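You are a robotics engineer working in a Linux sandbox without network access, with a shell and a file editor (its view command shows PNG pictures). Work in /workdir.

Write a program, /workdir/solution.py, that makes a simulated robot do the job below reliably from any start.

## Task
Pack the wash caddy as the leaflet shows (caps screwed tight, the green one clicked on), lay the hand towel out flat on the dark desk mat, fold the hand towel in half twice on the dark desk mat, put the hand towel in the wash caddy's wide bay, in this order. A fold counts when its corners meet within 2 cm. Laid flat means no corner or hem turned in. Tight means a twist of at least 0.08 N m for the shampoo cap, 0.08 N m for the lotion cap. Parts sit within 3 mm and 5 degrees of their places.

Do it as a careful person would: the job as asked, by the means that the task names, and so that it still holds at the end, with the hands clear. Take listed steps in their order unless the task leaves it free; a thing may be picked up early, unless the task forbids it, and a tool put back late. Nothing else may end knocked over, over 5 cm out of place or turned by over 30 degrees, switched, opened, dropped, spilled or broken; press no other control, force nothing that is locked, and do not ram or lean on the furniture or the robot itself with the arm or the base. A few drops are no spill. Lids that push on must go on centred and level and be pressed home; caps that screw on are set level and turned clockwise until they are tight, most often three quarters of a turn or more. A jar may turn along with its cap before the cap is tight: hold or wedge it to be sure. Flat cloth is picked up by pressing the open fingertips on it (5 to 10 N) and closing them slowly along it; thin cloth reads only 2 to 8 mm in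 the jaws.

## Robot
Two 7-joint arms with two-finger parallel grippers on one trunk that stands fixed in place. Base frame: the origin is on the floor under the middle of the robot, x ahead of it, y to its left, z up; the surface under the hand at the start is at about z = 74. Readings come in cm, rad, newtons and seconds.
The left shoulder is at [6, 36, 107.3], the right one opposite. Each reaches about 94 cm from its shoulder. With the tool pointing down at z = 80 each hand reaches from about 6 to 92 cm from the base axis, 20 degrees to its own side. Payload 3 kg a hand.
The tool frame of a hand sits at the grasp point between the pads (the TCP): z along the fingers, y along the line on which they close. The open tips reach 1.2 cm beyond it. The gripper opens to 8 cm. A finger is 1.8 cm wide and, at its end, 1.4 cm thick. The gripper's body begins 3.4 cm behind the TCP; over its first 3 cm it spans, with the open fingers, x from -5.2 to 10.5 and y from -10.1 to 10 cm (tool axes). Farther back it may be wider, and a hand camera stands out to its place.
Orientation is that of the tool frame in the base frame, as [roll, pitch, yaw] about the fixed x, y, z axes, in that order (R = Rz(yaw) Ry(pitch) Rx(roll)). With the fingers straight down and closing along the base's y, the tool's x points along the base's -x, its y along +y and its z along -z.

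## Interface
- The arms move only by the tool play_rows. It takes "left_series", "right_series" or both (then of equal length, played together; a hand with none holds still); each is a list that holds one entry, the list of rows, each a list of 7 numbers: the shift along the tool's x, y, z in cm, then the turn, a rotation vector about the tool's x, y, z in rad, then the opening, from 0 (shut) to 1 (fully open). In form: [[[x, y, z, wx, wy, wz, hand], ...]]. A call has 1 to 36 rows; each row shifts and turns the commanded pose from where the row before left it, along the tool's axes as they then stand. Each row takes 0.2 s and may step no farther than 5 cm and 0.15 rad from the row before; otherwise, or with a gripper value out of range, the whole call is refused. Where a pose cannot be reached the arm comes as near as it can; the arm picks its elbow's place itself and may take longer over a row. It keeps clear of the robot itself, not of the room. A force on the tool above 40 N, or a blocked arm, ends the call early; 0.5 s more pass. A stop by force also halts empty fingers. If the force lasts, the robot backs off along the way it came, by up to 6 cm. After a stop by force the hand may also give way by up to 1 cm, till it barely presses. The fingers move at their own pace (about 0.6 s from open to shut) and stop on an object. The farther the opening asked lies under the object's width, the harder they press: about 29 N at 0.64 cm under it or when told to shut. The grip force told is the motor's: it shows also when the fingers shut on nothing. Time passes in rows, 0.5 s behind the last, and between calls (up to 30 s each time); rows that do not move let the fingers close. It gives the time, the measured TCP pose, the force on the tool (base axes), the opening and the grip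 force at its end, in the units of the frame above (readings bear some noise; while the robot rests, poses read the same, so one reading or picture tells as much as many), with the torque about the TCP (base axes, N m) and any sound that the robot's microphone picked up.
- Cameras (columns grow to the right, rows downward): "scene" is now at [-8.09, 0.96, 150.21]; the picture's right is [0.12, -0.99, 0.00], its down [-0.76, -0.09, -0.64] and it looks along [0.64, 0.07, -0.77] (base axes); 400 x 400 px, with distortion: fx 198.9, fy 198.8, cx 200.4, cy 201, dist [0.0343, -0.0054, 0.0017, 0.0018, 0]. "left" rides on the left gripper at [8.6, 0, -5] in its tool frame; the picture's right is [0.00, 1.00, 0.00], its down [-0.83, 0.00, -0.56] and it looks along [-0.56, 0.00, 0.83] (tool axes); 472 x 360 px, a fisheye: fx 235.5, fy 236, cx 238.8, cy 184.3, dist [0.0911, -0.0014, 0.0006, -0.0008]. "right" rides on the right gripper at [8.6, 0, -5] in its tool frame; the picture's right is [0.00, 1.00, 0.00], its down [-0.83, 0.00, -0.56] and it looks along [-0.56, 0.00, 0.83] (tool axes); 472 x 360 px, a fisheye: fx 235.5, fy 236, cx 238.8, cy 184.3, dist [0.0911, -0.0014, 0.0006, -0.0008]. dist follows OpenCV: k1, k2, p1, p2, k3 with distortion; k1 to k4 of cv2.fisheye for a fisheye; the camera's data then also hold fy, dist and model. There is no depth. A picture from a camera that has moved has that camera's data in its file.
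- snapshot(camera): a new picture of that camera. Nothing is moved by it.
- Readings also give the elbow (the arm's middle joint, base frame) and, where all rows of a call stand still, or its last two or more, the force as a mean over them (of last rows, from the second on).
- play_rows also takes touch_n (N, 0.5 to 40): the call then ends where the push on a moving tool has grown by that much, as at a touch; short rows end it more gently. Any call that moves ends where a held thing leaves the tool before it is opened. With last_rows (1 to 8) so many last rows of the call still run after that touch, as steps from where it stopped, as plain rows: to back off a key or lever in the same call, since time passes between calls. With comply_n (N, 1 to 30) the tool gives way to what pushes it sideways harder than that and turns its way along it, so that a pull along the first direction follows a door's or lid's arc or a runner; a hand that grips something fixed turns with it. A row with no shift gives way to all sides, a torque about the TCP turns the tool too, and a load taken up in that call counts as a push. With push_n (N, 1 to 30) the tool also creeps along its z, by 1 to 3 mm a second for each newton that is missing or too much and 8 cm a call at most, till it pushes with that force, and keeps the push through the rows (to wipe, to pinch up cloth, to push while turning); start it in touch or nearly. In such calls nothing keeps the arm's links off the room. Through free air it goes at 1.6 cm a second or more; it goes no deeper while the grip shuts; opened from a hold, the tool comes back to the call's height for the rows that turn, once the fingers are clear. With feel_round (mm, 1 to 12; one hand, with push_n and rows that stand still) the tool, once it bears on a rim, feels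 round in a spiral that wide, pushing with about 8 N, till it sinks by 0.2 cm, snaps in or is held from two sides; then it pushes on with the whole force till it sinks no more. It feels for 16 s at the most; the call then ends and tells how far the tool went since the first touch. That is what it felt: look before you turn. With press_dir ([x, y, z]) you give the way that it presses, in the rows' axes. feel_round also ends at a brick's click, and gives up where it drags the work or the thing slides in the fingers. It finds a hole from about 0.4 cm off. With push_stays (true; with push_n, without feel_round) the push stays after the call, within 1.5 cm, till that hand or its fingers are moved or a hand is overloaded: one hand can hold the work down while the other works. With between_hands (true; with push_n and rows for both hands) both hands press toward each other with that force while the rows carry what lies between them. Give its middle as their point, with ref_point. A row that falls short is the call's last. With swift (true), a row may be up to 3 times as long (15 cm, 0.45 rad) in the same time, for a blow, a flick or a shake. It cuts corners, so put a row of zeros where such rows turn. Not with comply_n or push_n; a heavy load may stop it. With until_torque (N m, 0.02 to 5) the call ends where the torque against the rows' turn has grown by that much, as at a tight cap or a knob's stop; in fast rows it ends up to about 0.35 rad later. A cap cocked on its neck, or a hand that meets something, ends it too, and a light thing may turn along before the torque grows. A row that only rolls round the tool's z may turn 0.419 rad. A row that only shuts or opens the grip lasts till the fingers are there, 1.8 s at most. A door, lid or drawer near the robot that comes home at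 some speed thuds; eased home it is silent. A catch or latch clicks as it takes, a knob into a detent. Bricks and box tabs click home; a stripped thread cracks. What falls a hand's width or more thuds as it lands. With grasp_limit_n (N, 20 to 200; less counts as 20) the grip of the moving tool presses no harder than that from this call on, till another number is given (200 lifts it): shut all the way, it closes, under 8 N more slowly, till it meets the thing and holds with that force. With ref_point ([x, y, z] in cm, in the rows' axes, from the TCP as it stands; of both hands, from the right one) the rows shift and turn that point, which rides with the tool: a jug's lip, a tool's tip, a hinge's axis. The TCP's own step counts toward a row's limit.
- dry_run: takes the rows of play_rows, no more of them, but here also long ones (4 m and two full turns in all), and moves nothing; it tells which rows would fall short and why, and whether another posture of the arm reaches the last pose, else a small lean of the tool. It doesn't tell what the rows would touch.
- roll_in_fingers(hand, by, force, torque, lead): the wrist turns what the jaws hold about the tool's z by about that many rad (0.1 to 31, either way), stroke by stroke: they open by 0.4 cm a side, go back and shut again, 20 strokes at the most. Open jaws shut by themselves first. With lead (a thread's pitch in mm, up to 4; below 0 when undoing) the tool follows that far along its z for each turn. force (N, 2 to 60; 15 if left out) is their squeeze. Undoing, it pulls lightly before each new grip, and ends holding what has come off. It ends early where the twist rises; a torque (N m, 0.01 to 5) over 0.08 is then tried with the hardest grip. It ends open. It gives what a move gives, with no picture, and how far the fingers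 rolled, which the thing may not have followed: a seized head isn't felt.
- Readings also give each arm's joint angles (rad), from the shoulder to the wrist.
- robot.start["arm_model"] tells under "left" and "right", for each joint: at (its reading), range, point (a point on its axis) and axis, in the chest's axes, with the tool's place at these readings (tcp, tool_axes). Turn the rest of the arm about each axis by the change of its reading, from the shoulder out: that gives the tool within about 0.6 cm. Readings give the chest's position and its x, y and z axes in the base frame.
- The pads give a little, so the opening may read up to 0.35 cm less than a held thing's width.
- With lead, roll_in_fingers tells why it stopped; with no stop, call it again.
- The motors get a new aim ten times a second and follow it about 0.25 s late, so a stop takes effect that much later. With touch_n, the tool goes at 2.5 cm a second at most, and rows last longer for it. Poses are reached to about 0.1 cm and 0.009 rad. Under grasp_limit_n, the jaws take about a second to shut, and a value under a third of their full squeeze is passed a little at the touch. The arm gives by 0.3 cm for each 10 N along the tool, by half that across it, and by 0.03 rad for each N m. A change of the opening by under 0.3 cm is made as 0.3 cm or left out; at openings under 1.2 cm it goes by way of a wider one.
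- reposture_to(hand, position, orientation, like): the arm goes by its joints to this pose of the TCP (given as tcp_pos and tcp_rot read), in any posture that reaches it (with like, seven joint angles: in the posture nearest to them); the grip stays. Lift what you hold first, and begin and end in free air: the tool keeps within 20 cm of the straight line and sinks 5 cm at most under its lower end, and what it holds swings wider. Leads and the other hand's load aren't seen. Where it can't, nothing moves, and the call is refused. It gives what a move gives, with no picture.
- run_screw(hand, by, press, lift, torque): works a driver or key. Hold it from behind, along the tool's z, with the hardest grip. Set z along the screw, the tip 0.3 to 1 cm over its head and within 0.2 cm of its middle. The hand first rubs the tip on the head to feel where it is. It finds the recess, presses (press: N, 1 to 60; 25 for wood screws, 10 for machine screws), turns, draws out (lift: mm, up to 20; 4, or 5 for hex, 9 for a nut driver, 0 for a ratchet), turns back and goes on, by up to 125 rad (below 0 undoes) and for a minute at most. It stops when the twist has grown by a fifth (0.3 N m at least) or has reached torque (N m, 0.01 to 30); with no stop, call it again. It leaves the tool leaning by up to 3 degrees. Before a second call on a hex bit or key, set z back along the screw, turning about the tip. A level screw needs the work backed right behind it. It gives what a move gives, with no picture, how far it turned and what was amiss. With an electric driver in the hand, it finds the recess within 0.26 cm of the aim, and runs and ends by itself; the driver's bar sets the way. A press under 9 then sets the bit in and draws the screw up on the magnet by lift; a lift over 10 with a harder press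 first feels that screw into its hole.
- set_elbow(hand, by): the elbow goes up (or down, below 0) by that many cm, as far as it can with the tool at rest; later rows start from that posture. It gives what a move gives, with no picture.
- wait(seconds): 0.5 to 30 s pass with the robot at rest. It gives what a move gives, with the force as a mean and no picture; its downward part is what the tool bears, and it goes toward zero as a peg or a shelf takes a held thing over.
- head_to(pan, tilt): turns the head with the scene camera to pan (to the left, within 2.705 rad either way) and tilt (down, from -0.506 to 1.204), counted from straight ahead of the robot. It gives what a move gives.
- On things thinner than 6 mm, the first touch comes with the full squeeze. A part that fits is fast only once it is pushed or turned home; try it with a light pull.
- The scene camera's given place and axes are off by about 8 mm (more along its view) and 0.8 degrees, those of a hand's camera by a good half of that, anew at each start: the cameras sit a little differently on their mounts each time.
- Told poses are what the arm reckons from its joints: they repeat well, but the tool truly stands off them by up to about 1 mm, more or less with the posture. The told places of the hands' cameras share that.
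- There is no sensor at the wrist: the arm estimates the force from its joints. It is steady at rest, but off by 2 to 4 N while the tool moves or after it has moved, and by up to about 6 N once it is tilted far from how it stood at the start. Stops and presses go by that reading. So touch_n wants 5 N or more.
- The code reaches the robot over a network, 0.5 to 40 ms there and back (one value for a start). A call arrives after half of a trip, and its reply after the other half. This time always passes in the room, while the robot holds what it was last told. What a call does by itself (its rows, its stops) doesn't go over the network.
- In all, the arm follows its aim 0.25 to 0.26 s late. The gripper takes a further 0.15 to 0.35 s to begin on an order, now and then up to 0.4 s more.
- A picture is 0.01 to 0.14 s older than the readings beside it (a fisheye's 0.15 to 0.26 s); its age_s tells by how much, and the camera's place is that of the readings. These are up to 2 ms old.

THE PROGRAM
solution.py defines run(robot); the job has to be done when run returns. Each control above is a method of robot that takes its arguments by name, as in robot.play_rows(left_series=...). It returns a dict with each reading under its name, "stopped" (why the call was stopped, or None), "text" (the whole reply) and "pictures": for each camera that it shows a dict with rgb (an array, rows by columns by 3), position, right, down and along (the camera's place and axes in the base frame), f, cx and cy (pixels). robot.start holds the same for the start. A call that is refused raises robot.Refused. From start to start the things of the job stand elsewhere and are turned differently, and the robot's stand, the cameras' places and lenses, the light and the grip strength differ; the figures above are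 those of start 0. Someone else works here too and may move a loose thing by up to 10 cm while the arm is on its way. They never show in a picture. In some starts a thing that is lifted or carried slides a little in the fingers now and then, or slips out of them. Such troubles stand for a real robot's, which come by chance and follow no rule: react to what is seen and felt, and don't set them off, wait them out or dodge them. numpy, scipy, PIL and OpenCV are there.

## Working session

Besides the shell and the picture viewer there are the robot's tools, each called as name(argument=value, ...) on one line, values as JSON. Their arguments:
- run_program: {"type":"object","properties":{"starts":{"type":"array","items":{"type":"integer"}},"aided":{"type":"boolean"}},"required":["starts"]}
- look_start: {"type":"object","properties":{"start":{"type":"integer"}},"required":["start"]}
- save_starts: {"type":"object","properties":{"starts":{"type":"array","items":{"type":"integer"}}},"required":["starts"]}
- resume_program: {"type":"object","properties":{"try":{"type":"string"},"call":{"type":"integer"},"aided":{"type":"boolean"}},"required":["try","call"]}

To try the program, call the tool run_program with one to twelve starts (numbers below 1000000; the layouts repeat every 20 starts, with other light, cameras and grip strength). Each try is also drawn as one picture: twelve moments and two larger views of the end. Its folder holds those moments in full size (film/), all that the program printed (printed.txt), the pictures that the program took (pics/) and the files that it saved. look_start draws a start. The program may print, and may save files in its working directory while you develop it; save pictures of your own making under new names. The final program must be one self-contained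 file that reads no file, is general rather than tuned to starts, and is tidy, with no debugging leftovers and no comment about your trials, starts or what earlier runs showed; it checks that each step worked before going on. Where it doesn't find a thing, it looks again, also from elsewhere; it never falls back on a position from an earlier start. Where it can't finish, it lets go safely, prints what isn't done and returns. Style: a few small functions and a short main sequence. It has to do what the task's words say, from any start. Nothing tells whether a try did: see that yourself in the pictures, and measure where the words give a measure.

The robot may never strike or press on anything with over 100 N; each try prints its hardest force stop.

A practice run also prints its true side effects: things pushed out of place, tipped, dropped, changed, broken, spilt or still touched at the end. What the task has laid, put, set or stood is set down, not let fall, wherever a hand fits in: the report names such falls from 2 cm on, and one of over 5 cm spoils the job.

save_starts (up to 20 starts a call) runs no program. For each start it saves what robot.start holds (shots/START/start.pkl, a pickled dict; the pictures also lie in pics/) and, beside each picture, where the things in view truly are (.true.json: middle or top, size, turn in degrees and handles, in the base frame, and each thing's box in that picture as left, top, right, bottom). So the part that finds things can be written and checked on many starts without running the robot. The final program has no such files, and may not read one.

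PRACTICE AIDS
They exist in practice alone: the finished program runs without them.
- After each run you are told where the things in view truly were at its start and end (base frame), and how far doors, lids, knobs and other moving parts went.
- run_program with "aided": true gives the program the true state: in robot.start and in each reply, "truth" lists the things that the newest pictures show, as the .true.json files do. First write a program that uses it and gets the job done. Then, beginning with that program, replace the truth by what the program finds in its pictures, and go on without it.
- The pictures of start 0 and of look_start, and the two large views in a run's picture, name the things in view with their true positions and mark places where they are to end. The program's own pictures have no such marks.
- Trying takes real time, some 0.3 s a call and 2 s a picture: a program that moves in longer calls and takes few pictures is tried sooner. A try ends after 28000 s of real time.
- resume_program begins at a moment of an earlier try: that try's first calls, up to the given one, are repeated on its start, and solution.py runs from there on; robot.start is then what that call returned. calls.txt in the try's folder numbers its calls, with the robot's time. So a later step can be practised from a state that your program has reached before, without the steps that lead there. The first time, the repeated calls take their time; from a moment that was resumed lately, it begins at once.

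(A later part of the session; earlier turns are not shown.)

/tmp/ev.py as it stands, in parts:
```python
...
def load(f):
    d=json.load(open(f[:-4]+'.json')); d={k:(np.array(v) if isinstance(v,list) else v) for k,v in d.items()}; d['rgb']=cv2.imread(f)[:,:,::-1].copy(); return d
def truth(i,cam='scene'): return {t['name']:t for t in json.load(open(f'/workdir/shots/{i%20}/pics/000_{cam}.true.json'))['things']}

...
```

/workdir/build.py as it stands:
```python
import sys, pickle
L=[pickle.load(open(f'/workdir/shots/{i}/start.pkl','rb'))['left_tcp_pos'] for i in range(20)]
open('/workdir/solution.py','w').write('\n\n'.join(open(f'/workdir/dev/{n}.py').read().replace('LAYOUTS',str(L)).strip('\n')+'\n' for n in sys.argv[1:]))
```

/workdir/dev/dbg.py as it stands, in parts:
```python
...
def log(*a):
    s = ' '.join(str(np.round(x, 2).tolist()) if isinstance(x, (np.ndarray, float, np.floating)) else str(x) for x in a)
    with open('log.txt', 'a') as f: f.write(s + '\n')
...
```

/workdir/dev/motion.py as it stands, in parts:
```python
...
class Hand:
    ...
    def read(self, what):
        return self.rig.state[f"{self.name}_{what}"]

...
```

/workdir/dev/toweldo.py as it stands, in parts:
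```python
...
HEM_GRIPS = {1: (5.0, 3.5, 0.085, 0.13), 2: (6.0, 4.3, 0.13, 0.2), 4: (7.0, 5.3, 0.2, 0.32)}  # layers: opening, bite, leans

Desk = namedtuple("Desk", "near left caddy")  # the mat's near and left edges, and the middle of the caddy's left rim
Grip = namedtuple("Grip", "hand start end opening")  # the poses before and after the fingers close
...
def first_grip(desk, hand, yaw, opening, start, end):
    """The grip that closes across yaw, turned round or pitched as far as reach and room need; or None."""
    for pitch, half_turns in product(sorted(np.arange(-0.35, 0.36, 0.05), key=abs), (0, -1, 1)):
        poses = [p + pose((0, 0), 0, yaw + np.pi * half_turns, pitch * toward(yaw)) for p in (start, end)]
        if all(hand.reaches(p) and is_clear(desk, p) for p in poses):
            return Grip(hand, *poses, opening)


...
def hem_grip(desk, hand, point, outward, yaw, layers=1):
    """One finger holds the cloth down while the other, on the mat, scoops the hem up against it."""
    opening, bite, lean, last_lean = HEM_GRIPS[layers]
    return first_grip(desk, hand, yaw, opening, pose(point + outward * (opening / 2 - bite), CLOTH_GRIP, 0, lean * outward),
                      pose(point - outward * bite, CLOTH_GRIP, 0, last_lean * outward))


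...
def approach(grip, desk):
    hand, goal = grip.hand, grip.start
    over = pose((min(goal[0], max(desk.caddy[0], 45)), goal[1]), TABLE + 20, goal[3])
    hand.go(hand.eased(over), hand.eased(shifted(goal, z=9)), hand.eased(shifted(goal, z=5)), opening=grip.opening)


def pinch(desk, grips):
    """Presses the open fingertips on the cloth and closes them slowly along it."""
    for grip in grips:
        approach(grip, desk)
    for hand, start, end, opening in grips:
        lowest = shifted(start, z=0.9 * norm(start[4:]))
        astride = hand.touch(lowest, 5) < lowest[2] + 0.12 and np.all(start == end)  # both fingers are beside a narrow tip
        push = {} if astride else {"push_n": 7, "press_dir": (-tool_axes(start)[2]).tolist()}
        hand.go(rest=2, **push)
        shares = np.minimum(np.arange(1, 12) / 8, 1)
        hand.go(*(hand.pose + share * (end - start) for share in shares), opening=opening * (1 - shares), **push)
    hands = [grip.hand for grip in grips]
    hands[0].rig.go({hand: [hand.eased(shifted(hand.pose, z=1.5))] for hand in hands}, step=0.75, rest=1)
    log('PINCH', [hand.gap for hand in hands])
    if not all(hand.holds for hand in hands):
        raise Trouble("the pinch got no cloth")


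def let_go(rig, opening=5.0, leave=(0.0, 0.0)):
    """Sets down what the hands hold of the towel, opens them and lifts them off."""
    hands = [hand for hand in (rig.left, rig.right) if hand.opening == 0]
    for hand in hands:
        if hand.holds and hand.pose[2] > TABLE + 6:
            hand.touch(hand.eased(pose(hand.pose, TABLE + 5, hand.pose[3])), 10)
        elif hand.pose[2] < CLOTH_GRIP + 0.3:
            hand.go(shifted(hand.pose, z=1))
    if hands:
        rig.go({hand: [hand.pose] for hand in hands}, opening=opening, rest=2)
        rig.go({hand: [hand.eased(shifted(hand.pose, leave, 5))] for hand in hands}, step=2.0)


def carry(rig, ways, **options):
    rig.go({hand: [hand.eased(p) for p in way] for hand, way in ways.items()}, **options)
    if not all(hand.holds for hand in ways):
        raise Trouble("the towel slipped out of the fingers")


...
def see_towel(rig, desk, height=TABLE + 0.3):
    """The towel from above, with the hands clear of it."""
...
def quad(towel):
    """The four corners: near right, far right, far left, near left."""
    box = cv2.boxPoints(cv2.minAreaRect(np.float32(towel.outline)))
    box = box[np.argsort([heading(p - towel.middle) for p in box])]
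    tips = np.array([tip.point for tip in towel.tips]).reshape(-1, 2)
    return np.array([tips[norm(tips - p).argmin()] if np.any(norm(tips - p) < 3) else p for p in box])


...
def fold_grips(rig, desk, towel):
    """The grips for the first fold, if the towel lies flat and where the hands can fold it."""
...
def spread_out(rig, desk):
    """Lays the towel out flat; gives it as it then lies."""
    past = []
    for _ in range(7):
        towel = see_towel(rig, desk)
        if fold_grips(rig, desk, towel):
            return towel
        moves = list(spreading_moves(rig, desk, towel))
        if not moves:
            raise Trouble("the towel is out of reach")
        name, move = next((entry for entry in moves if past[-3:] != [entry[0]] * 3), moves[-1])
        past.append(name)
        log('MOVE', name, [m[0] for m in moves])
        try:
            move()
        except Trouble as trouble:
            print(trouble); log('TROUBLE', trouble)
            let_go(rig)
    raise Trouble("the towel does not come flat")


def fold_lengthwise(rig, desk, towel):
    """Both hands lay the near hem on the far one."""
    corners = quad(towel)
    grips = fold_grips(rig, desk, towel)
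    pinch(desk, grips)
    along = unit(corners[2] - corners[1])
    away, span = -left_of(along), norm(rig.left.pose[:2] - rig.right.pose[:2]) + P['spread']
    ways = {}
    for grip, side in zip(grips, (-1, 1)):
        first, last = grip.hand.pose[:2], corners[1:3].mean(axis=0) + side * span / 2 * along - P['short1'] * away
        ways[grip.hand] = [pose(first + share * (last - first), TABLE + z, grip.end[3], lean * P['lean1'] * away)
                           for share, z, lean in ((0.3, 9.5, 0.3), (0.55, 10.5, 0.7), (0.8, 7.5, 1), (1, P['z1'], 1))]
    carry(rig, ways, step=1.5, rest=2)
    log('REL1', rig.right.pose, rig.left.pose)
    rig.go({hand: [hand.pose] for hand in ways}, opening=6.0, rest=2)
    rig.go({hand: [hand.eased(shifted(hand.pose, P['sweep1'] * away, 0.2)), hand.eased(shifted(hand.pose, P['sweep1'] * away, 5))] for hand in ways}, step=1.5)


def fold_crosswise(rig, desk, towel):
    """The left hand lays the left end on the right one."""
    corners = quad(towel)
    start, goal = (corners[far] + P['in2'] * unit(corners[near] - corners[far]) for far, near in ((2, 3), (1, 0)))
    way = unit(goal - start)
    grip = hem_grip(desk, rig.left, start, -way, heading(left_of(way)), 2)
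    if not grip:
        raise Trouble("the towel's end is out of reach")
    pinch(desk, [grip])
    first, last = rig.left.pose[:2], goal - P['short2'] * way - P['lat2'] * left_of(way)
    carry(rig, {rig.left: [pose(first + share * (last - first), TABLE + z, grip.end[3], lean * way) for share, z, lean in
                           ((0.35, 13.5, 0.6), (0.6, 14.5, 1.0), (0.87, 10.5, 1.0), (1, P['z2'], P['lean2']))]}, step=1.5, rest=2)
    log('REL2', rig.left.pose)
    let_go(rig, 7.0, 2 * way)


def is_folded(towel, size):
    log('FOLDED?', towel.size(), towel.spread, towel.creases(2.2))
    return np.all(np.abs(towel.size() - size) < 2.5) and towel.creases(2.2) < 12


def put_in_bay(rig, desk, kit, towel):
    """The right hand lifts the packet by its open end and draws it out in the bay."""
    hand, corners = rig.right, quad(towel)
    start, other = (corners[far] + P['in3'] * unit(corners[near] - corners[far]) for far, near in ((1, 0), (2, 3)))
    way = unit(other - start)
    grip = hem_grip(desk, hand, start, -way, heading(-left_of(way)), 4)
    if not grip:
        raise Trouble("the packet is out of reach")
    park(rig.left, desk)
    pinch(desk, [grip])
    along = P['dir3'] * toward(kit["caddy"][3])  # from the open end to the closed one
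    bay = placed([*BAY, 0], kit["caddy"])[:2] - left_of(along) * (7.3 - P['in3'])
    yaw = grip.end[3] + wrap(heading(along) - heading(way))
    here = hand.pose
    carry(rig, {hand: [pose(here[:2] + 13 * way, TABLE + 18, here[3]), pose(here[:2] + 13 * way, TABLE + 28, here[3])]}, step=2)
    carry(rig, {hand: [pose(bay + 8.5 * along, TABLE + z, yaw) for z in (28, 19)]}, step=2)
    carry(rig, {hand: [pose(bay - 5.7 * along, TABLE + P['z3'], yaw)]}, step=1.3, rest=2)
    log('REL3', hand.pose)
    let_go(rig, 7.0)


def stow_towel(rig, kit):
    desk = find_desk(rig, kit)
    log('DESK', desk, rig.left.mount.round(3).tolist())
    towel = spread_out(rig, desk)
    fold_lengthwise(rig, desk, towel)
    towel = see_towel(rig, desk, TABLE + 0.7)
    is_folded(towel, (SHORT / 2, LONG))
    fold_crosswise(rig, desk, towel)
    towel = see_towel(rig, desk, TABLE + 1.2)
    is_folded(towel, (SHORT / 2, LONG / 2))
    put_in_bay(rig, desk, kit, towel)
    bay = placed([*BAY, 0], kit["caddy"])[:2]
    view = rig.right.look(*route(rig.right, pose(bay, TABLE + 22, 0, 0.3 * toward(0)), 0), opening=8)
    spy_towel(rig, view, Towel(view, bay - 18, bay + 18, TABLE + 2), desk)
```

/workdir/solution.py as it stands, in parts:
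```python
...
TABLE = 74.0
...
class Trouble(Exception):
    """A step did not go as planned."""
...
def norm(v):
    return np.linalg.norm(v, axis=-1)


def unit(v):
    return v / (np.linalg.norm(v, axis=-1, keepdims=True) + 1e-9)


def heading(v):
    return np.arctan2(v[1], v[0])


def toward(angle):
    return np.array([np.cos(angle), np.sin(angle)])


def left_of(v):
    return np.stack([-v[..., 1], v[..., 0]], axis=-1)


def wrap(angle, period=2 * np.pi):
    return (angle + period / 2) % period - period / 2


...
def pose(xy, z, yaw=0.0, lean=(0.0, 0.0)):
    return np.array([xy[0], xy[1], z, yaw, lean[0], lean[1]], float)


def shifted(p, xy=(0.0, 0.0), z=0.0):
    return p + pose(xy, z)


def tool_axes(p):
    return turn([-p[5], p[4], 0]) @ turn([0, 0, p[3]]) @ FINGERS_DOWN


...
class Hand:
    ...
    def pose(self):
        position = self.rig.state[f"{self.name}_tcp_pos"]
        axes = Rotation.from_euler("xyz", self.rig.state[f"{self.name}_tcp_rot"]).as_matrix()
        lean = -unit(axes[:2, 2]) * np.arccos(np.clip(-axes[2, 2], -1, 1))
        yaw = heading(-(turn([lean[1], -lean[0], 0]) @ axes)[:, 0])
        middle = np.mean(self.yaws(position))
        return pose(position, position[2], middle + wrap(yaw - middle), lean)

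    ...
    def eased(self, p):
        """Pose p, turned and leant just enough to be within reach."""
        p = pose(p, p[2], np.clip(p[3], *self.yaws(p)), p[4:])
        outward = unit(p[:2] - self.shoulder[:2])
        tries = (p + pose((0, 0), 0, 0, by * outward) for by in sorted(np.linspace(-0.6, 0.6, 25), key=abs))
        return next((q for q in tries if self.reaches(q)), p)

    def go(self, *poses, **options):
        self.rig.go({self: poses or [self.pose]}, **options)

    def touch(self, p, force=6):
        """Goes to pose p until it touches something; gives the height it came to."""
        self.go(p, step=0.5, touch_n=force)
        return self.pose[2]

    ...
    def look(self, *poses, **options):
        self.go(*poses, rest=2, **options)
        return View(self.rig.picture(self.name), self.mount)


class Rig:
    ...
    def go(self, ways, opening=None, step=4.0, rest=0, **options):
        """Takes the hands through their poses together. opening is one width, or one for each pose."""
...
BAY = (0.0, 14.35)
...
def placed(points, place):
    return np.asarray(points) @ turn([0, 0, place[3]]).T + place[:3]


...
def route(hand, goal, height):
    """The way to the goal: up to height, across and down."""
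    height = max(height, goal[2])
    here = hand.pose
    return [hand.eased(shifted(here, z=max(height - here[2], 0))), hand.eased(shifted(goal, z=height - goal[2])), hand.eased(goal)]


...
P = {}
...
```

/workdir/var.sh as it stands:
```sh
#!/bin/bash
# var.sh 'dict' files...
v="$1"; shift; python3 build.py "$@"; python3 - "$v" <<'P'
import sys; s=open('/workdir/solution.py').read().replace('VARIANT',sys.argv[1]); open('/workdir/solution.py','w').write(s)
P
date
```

View /workdir/v/a.png

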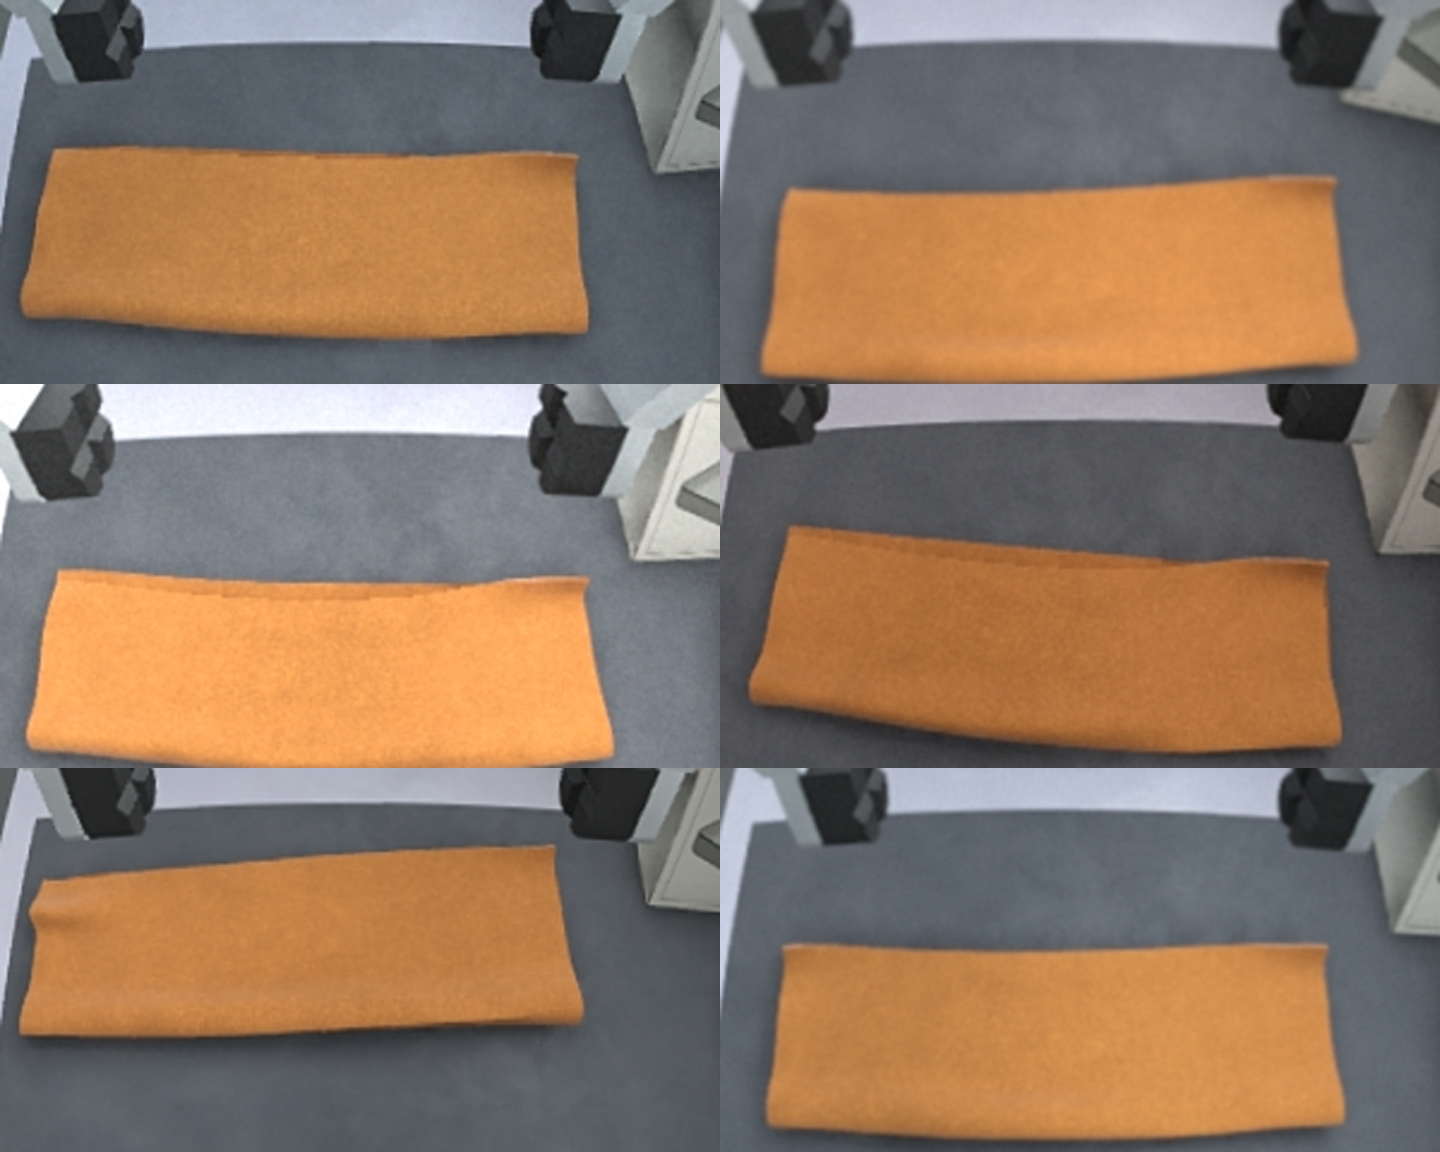

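```bash
cd /workdir && grep -c reposture runs/017_start*/log.txt | tr '\n' ' '; grep -h -A0 reposture runs/017_start*/log.txt | sed -E 's/.*like.: //' | cut -c1-200 | head -5; for s in 0 1 3 4 6 7 8 9 13 18 19; do echo -n "$s: "; grep "press_dir': \[-\?0.0, -0.0[89]" runs/017_start$s/log.txt | tail -1 | sed -E 's/.*\} //' | cut -c1-110; done; python3 - <<'E'
import pickle,numpy as np
s=pickle.load(open('/workdir/shots/0/start.pkl','rb')); m=s['arm_model']['left']; print(np.round(m['range'],2).tolist()); print(np.round(m['point'],1).tolist()); print(np.round(m['axis'],2).tolist())
E
```

```text
runs/017_start0/log.txt:1 runs/017_start1/log.txt:0 runs/017_start13/log.txt:2 runs/017_start18/log.txt:1 runs/017_start19/log.txt:0 runs/017_start2/log.txt:1 runs/017_start3/log.txt:1 runs/017_start4/log.txt:2 runs/017_start6/log.txt:2 runs/017_start7/log.txt:0 runs/017_start8/log.txt:1 runs/017_start9/log.txt:2 [-0.24, 0.21, 0.0, 1.72, 0.0, 1.59, -0.32]} l:p[60.63, 40.06, 106.0] F[0.8, -0.7, 2.1] g8.01 q[-0.1, 0.2, 0.1, 1.7, -0.0, 1.5, -0.1]
--
[0.07, -0.04, 0.0, 2.1, 0.0, 1.48, -0.01]} l:p[50.82, 29.94, 105.96] F[0.7, 1.3, -0.8] g8.0 q[0.2, -0.0, -0.0, 2.1, 0.0, 1.5, 0.1]
--
[0.14, -0.04, 0.0, 2.1, 0.0, 1.46, 0.16]} l:p[50.97, 30.01, 106.0] F[-0.3, 1.0, -0.9] g7.97 q[0.2, -0.0, -0.1, 2.1, 0.0, 1.5, 0.1]
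0: l:p[45.4, 60.28, 75.63] F[-0.9, -0.6, 8.1] g0.65 q[-0.1, 0.5, -0.3, 2.4, 1.1, 0.2, -3.0]
1: l:p[49.16, 45.59, 75.48] F[-0.3, 0.5, 1.2] g2.74 q[-0.1, 0.4, -0.1, 2.6, 0.6, 0.1, -2.3] stops so far: 1, the 
3: 4: l:p[39.43, 50.22, 75.66] F[-0.8, -1.2, 6.5] g0.69 q[0.1, 0.4, -0.3, 2.6, 1.6, 0.1, -3.3] stops so far: 1, the 
6: l:p[41.52, 43.39, 75.49] F[-4.7, -1.4, 7.1] g0.26 q[1.1, 0.7, -1.0, 2.6, 1.8, 0.5, -3.0]
7: l:p[41.41, 42.9, 75.46] F[-2.1, 0.2, 0.3] g2.82 q[1.6, -0.7, -2.2, 2.6, -1.7, 0.5, -0.7] stops so far: 1, the 
8: l:p[48.03, 51.11, 75.53] F[-1.6, -0.9, 7.5] g0.4 q[0.0, 0.5, -0.2, 2.5, 1.1, 0.1, -2.9]
9: l:p[35.48, 55.48, 75.46] F[-3.2, -0.1, 6.5] g0.69 q[1.5, -0.6, -2.4, 2.6, -1.7, 0.2, -1.0]
13: l:p[38.88, 52.87, 75.51] F[-2.1, 2.0, 6.0] g0.38 q[-0.1, 0.4, -0.2, 2.6, 1.5, 0.1, -3.4]
18: l:p[44.17, 44.62, 75.51] F[-0.6, 0.6, 6.9] g0.81 q[-0.2, 0.4, 0.2, 2.6, 1.2, -0.1, -2.8]
19: l:p[49.25, 40.88, 75.46] F[0.3, 1.4, 1.9] g3.01 q[-0.1, 0.4, 0.0, 2.6, 0.2, 0.0, -2.0] stops so far: 1, the ha
[[-2.86, 2.86], [-1.73, 1.73], [-2.86, 2.86], [0.1, 3.04], [-2.86, 2.86], [-0.58, 3.12], [-3.65, 2.08]]
[[6.0, 36.0, 0.0], [6.0, 36.0, 0.0], [-0.5, 36.3, 30.9], [7.5, 35.2, 32.6], [44.7, 30.1, 21.2], [44.7, 30.1, 21.2], [53.4, 29.0, 10.5]]
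[[0.0, 0.0, -1.0], [0.05, 1.0, 0.0], [0.21, -0.01, -0.98], [0.14, 0.99, 0.02], [-0.87, 0.11, 0.48], [0.13, 0.99, 0.0], [0.0, 0.0, 1.0]]
```

```bash
cd /workdir && python3 - <<'E'
p='dev/toweldo.py'; s=open(p).read()
s=s.replace('''    for pitch, half_turns in product(sorted(np.arange(-0.35, 0.36, 0.05), key=abs), (0, -1, 1)):
''','''    arm = start[:2] - hand.shoulder[:2]
    best = P['aside'] * np.sign(toward(yaw) @ left_of(arm)) * (norm(arm) < 50)  # close in, an upright hand would straighten the wrist
    for pitch, half_turns in product(sorted(np.arange(-0.35, 0.36, 0.05), key=lambda a: abs(a - best)), (0, -1, 1)):
''')
s=s.replace("opening, bite, lean, last_lean = HEM_GRIPS[layers]","opening, bite, lean, last_lean = P.get(f'g{layers}', HEM_GRIPS[layers])")
a=s.index('def pinch('); b=s.index('def let_go')
s=s[:a]+'''def close_on_cloth(hand, start, end, opening):
    """Presses the open fingertips on the cloth and closes them slowly along it."""
    lowest = shifted(start, z=0.9 * norm(start[4:]) * np.all(start == end) - 0.5 * np.any(start != end))
    astride = hand.touch(lowest, 5) < lowest[2] + 0.12 and np.all(start == end)  # both fingers are beside a narrow tip
    push = {} if astride else {"push_n": 7, "press_dir": (-tool_axes(start)[2]).tolist()}
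    hand.go(rest=2, **push)
    start, end = hand.pose, hand.pose + end - start
    for _ in range(3):
        shares = np.minimum(np.arange(1.1 - hand.gap / opening, 1.35, 0.1), 1)
        try:
            return hand.go(*(start + share * (end - start) for share in shares), opening=opening * (1 - shares), **push)
        except Trouble as trouble:
            log('SNAG', trouble)
    raise Trouble("the fingertips catch on the mat")


def pinch(desk, grips):
    for grip in grips:
        approach(grip, desk)
    for grip in grips:
        close_on_cloth(*grip)
    hands = [grip.hand for grip in grips]
    hands[0].rig.go({hand: [hand.eased(shifted(hand.pose, z=1.5))] for hand in hands}, step=0.75, rest=1)
    log('PINCH', [hand.gap for hand in hands])
    if not all(hand.holds for hand in hands):
        raise Trouble("the pinch got no cloth")


'''+s[b:]
s=s.replace("name, move = next((entry for entry in moves if past[-3:] != [entry[0]] * 3), moves[-1])","name, move = next((entry for entry in moves if past[-TRIES[entry[0]]:] != [entry[0]] * TRIES[entry[0]]), moves[-1])")
s=s.replace("Desk = namedtuple(",'TRIES = {"hem": 3, "diagonal": 1, "tip": 3, "middle": 1}  # how often in a row a way of spreading is worth trying\n\nDesk = namedtuple(')
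s=s.replace('''        past.append(name)
        log('MOVE', name, [m[0] for m in moves])
        try:
            move()
        except Trouble as trouble:
''','''        log('MOVE', name, [m[0] for m in moves])
        try:
            move()
            past.append(name)
        except Trouble as trouble:
''')
a=s.index('def fold_lengthwise'); b=s.index('def is_folded')
s=s[:a]+'''def fold_lengthwise(rig, desk, towel):
    """Both hands lay the near hem on the far one."""
    corners = quad(towel)
    grips = fold_grips(rig, desk, towel)
    pinch(desk, grips)
    spy_cloth('G1', rig.right, rig.left)
    along = unit(corners[2] - corners[1])
    away, span = -left_of(along), norm(rig.left.pose[:2] - rig.right.pose[:2]) + P['spread']
    ways = {}
    for grip, side in zip(grips, (-1, 1)):
        first, last = grip.hand.pose[:2], corners[1:3].mean(axis=0) + (side * span / 2 - P['shift1']) * along - P['short1'] * away
        ways[grip.hand] = [pose(first + share * (last - first), TABLE + z, grip.end[3], (grip.end[4:] @ along) * along)
                           for share, z in ((0.3, 9.5), (0.55, 10.5), (0.8, 7.5), (1, P['z1']))]
    carry(rig, ways, step=1.5, rest=2)
    spy_cloth('REL1', rig.right, rig.left)
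    rig.go({hand: [hand.pose] for hand in ways}, opening=P['open1'], rest=2)
    rig.go({hand: [hand.eased(pose(way[-1][:2] + x * away, TABLE + z, way[-1][3], way[-1][4:])) for x, z in P['sweep1']] for hand, way in ways.items()}, step=1.2)


def fold_crosswise(rig, desk, corners):
    """The left hand lays the left end on the right one."""
    start, goal = (corners[far] + P['in2'] * unit(corners[near] - corners[far]) for far, near in ((2, 3), (1, 0)))
    way = unit(goal - start)
    grip = hem_grip(desk, rig.left, start, -way, heading(left_of(way)), 2)
    if not grip:
        raise Trouble("the towel's end is out of reach")
    pinch(desk, [grip])
    spy_cloth('G2', rig.left)
    first, last = rig.left.pose[:2], goal - P['short2'] * way - P['lat2'] * left_of(way)
    carry(rig, {rig.left: [pose(first + share * (last - first), TABLE + z, grip.end[3], lean * way) for share, z, lean in
                           ((0.35, 13.5, 0.6), (0.6, 14.5, 1.0), (0.87, 10.5, 1.0), (1, P['z2'], P['lean2']))]}, step=1.5, rest=2)
    spy_cloth('REL2', rig.left)
    let_go(rig, 7.0, 2 * way)


'''+s[b:]
a=s.index('def put_in_bay'); b=s.index('def stow_towel')
s=s[:a]+'''def put_in_bay(rig, desk, kit, towel):
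    """The left hand lifts the packet by its closed end and draws it out in the bay."""
    hand, corners = rig.left, quad(towel)
    start, other = corners[2:].mean(axis=0), corners[:2].mean(axis=0)
    way = unit(other - start)
    grip = hem_grip(desk, hand, start, -way, heading(left_of(way)), 4)
    if not grip:
        raise Trouble("the packet is out of reach")
    pinch(desk, [grip])
    spy_cloth('G3', hand)
    bay, along = placed([*BAY, 0], kit["caddy"])[:2], toward(kit["caddy"][3])
    yaw = grip.end[3] + wrap(heading(-along) - heading(way))
    here = hand.pose
    carry(rig, {hand: [pose(here[:2] + s * way, TABLE + z, here[3]) for s, z in ((1, 8), (5, 14.5), (10, 19), (12, 28))]}, step=2)
    carry(rig, {hand: [pose(bay + P['from3'] * along, TABLE + 28, yaw)]}, step=2.5, rest=2)
    spy_cloth('H3', hand)
    carry(rig, {hand: [pose(bay + s * along, TABLE + z, yaw, lean * along) for s, z, lean in
                       ((P['from3'], 21, 0), (P['from3'] + 1.5, 18, 0.1), (-4.5, 16, 0.2), (0.8, 11.8, 0.3), (4.4, 7, 0.3), (6.3, P['z3'], P['lean3']))]}, step=1.3, rest=2)
    spy_cloth('REL3', hand)
    let_go(rig, P['open3'])


'''+s[b:]
s=s.replace('''    fold_lengthwise(rig, desk, towel)
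    towel = see_towel(rig, desk, TABLE + 0.7)''','''    fold_lengthwise(rig, desk, towel)
    corners = quad(towel)
    towel = see_towel(rig, desk, TABLE + 0.7)''').replace("    fold_crosswise(rig, desk, towel)\n","    fold_crosswise(rig, desk, corners)\n")
s=s.replace("view = rig.right.look(*route(rig.right, pose(bay, TABLE + 22, 0, 0.3 * toward(0)), 0), opening=8)","view = rig.left.look(*route(rig.left, pose(bay, TABLE + 22, -1.2, 0.3 * toward(-1.2)), 0), opening=8)")
s=s.replace("for _ in range(7):\n        towel = see_towel","for _ in range(8):\n        towel = see_towel")
open(p,'w').write(s)
open('dev/dbg.py','a').write('''def spy_cloth(tag, *hands):
    for h in hands:
        if h.rig.robot.truth: h.rig.robot.snapshot(camera=h.name)
    log(tag, [h.pose.round(2).tolist() for h in hands], hands[0].rig.robot.truth.get('hand towel', {}).get('own_corners'))
''')
E
./var.sh "{'base':dict(slack=.4,spread=0.6,shift1=.8,short1=3.6,z1=3.0,open1=4,sweep1=((0,2.6),(6,2.5),(7,7)),in2=4.5,short2=3.8,lat2=0.3,z2=5,lean2=.55,from3=-11.5,z3=3.6,lean3=.15,open3=6,aside=.2),
0:dict(g1=(5,3.5,.05,.11)),6:dict(),19:dict(),9:dict(g1=(5,3.5,.05,.11),in2=3),
1:dict(g1=(5,3.5,.05,.11),aside=0),2:dict(sweep1=((6,3),(7,7)),in2=3,z3=4.5,lean3=.25),3:dict(g1=(6,4.5,.05,.11),short1=4.6,sweep1=((0,2.6),(7,2.5),(8,7))),4:dict(g1=(6,4.5,.075,.13),short1=4.6,sweep1=((0,2.6),(7,2.5),(8,7)),from3=-14),
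7:dict(g1=(5,3.5,.05,.11),aside=0,from3=-14),8:dict(g1=(4.5,2.8,.06,.11),short1=2.9,z3=4.5,lean3=.25),13:dict(g1=(4.5,2.8,.085,.13),short1=2.9,in2=3),18:dict(sweep1=((0,2.6),(6,2.3),(7,7)),z3=3.2,lean3=.1)}" base dbg kitsee kitdo towelsee toweldo mt && python3 -c "import ast;ast.parse(open('solution.py').read())"
```

```text
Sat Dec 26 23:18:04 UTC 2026
```

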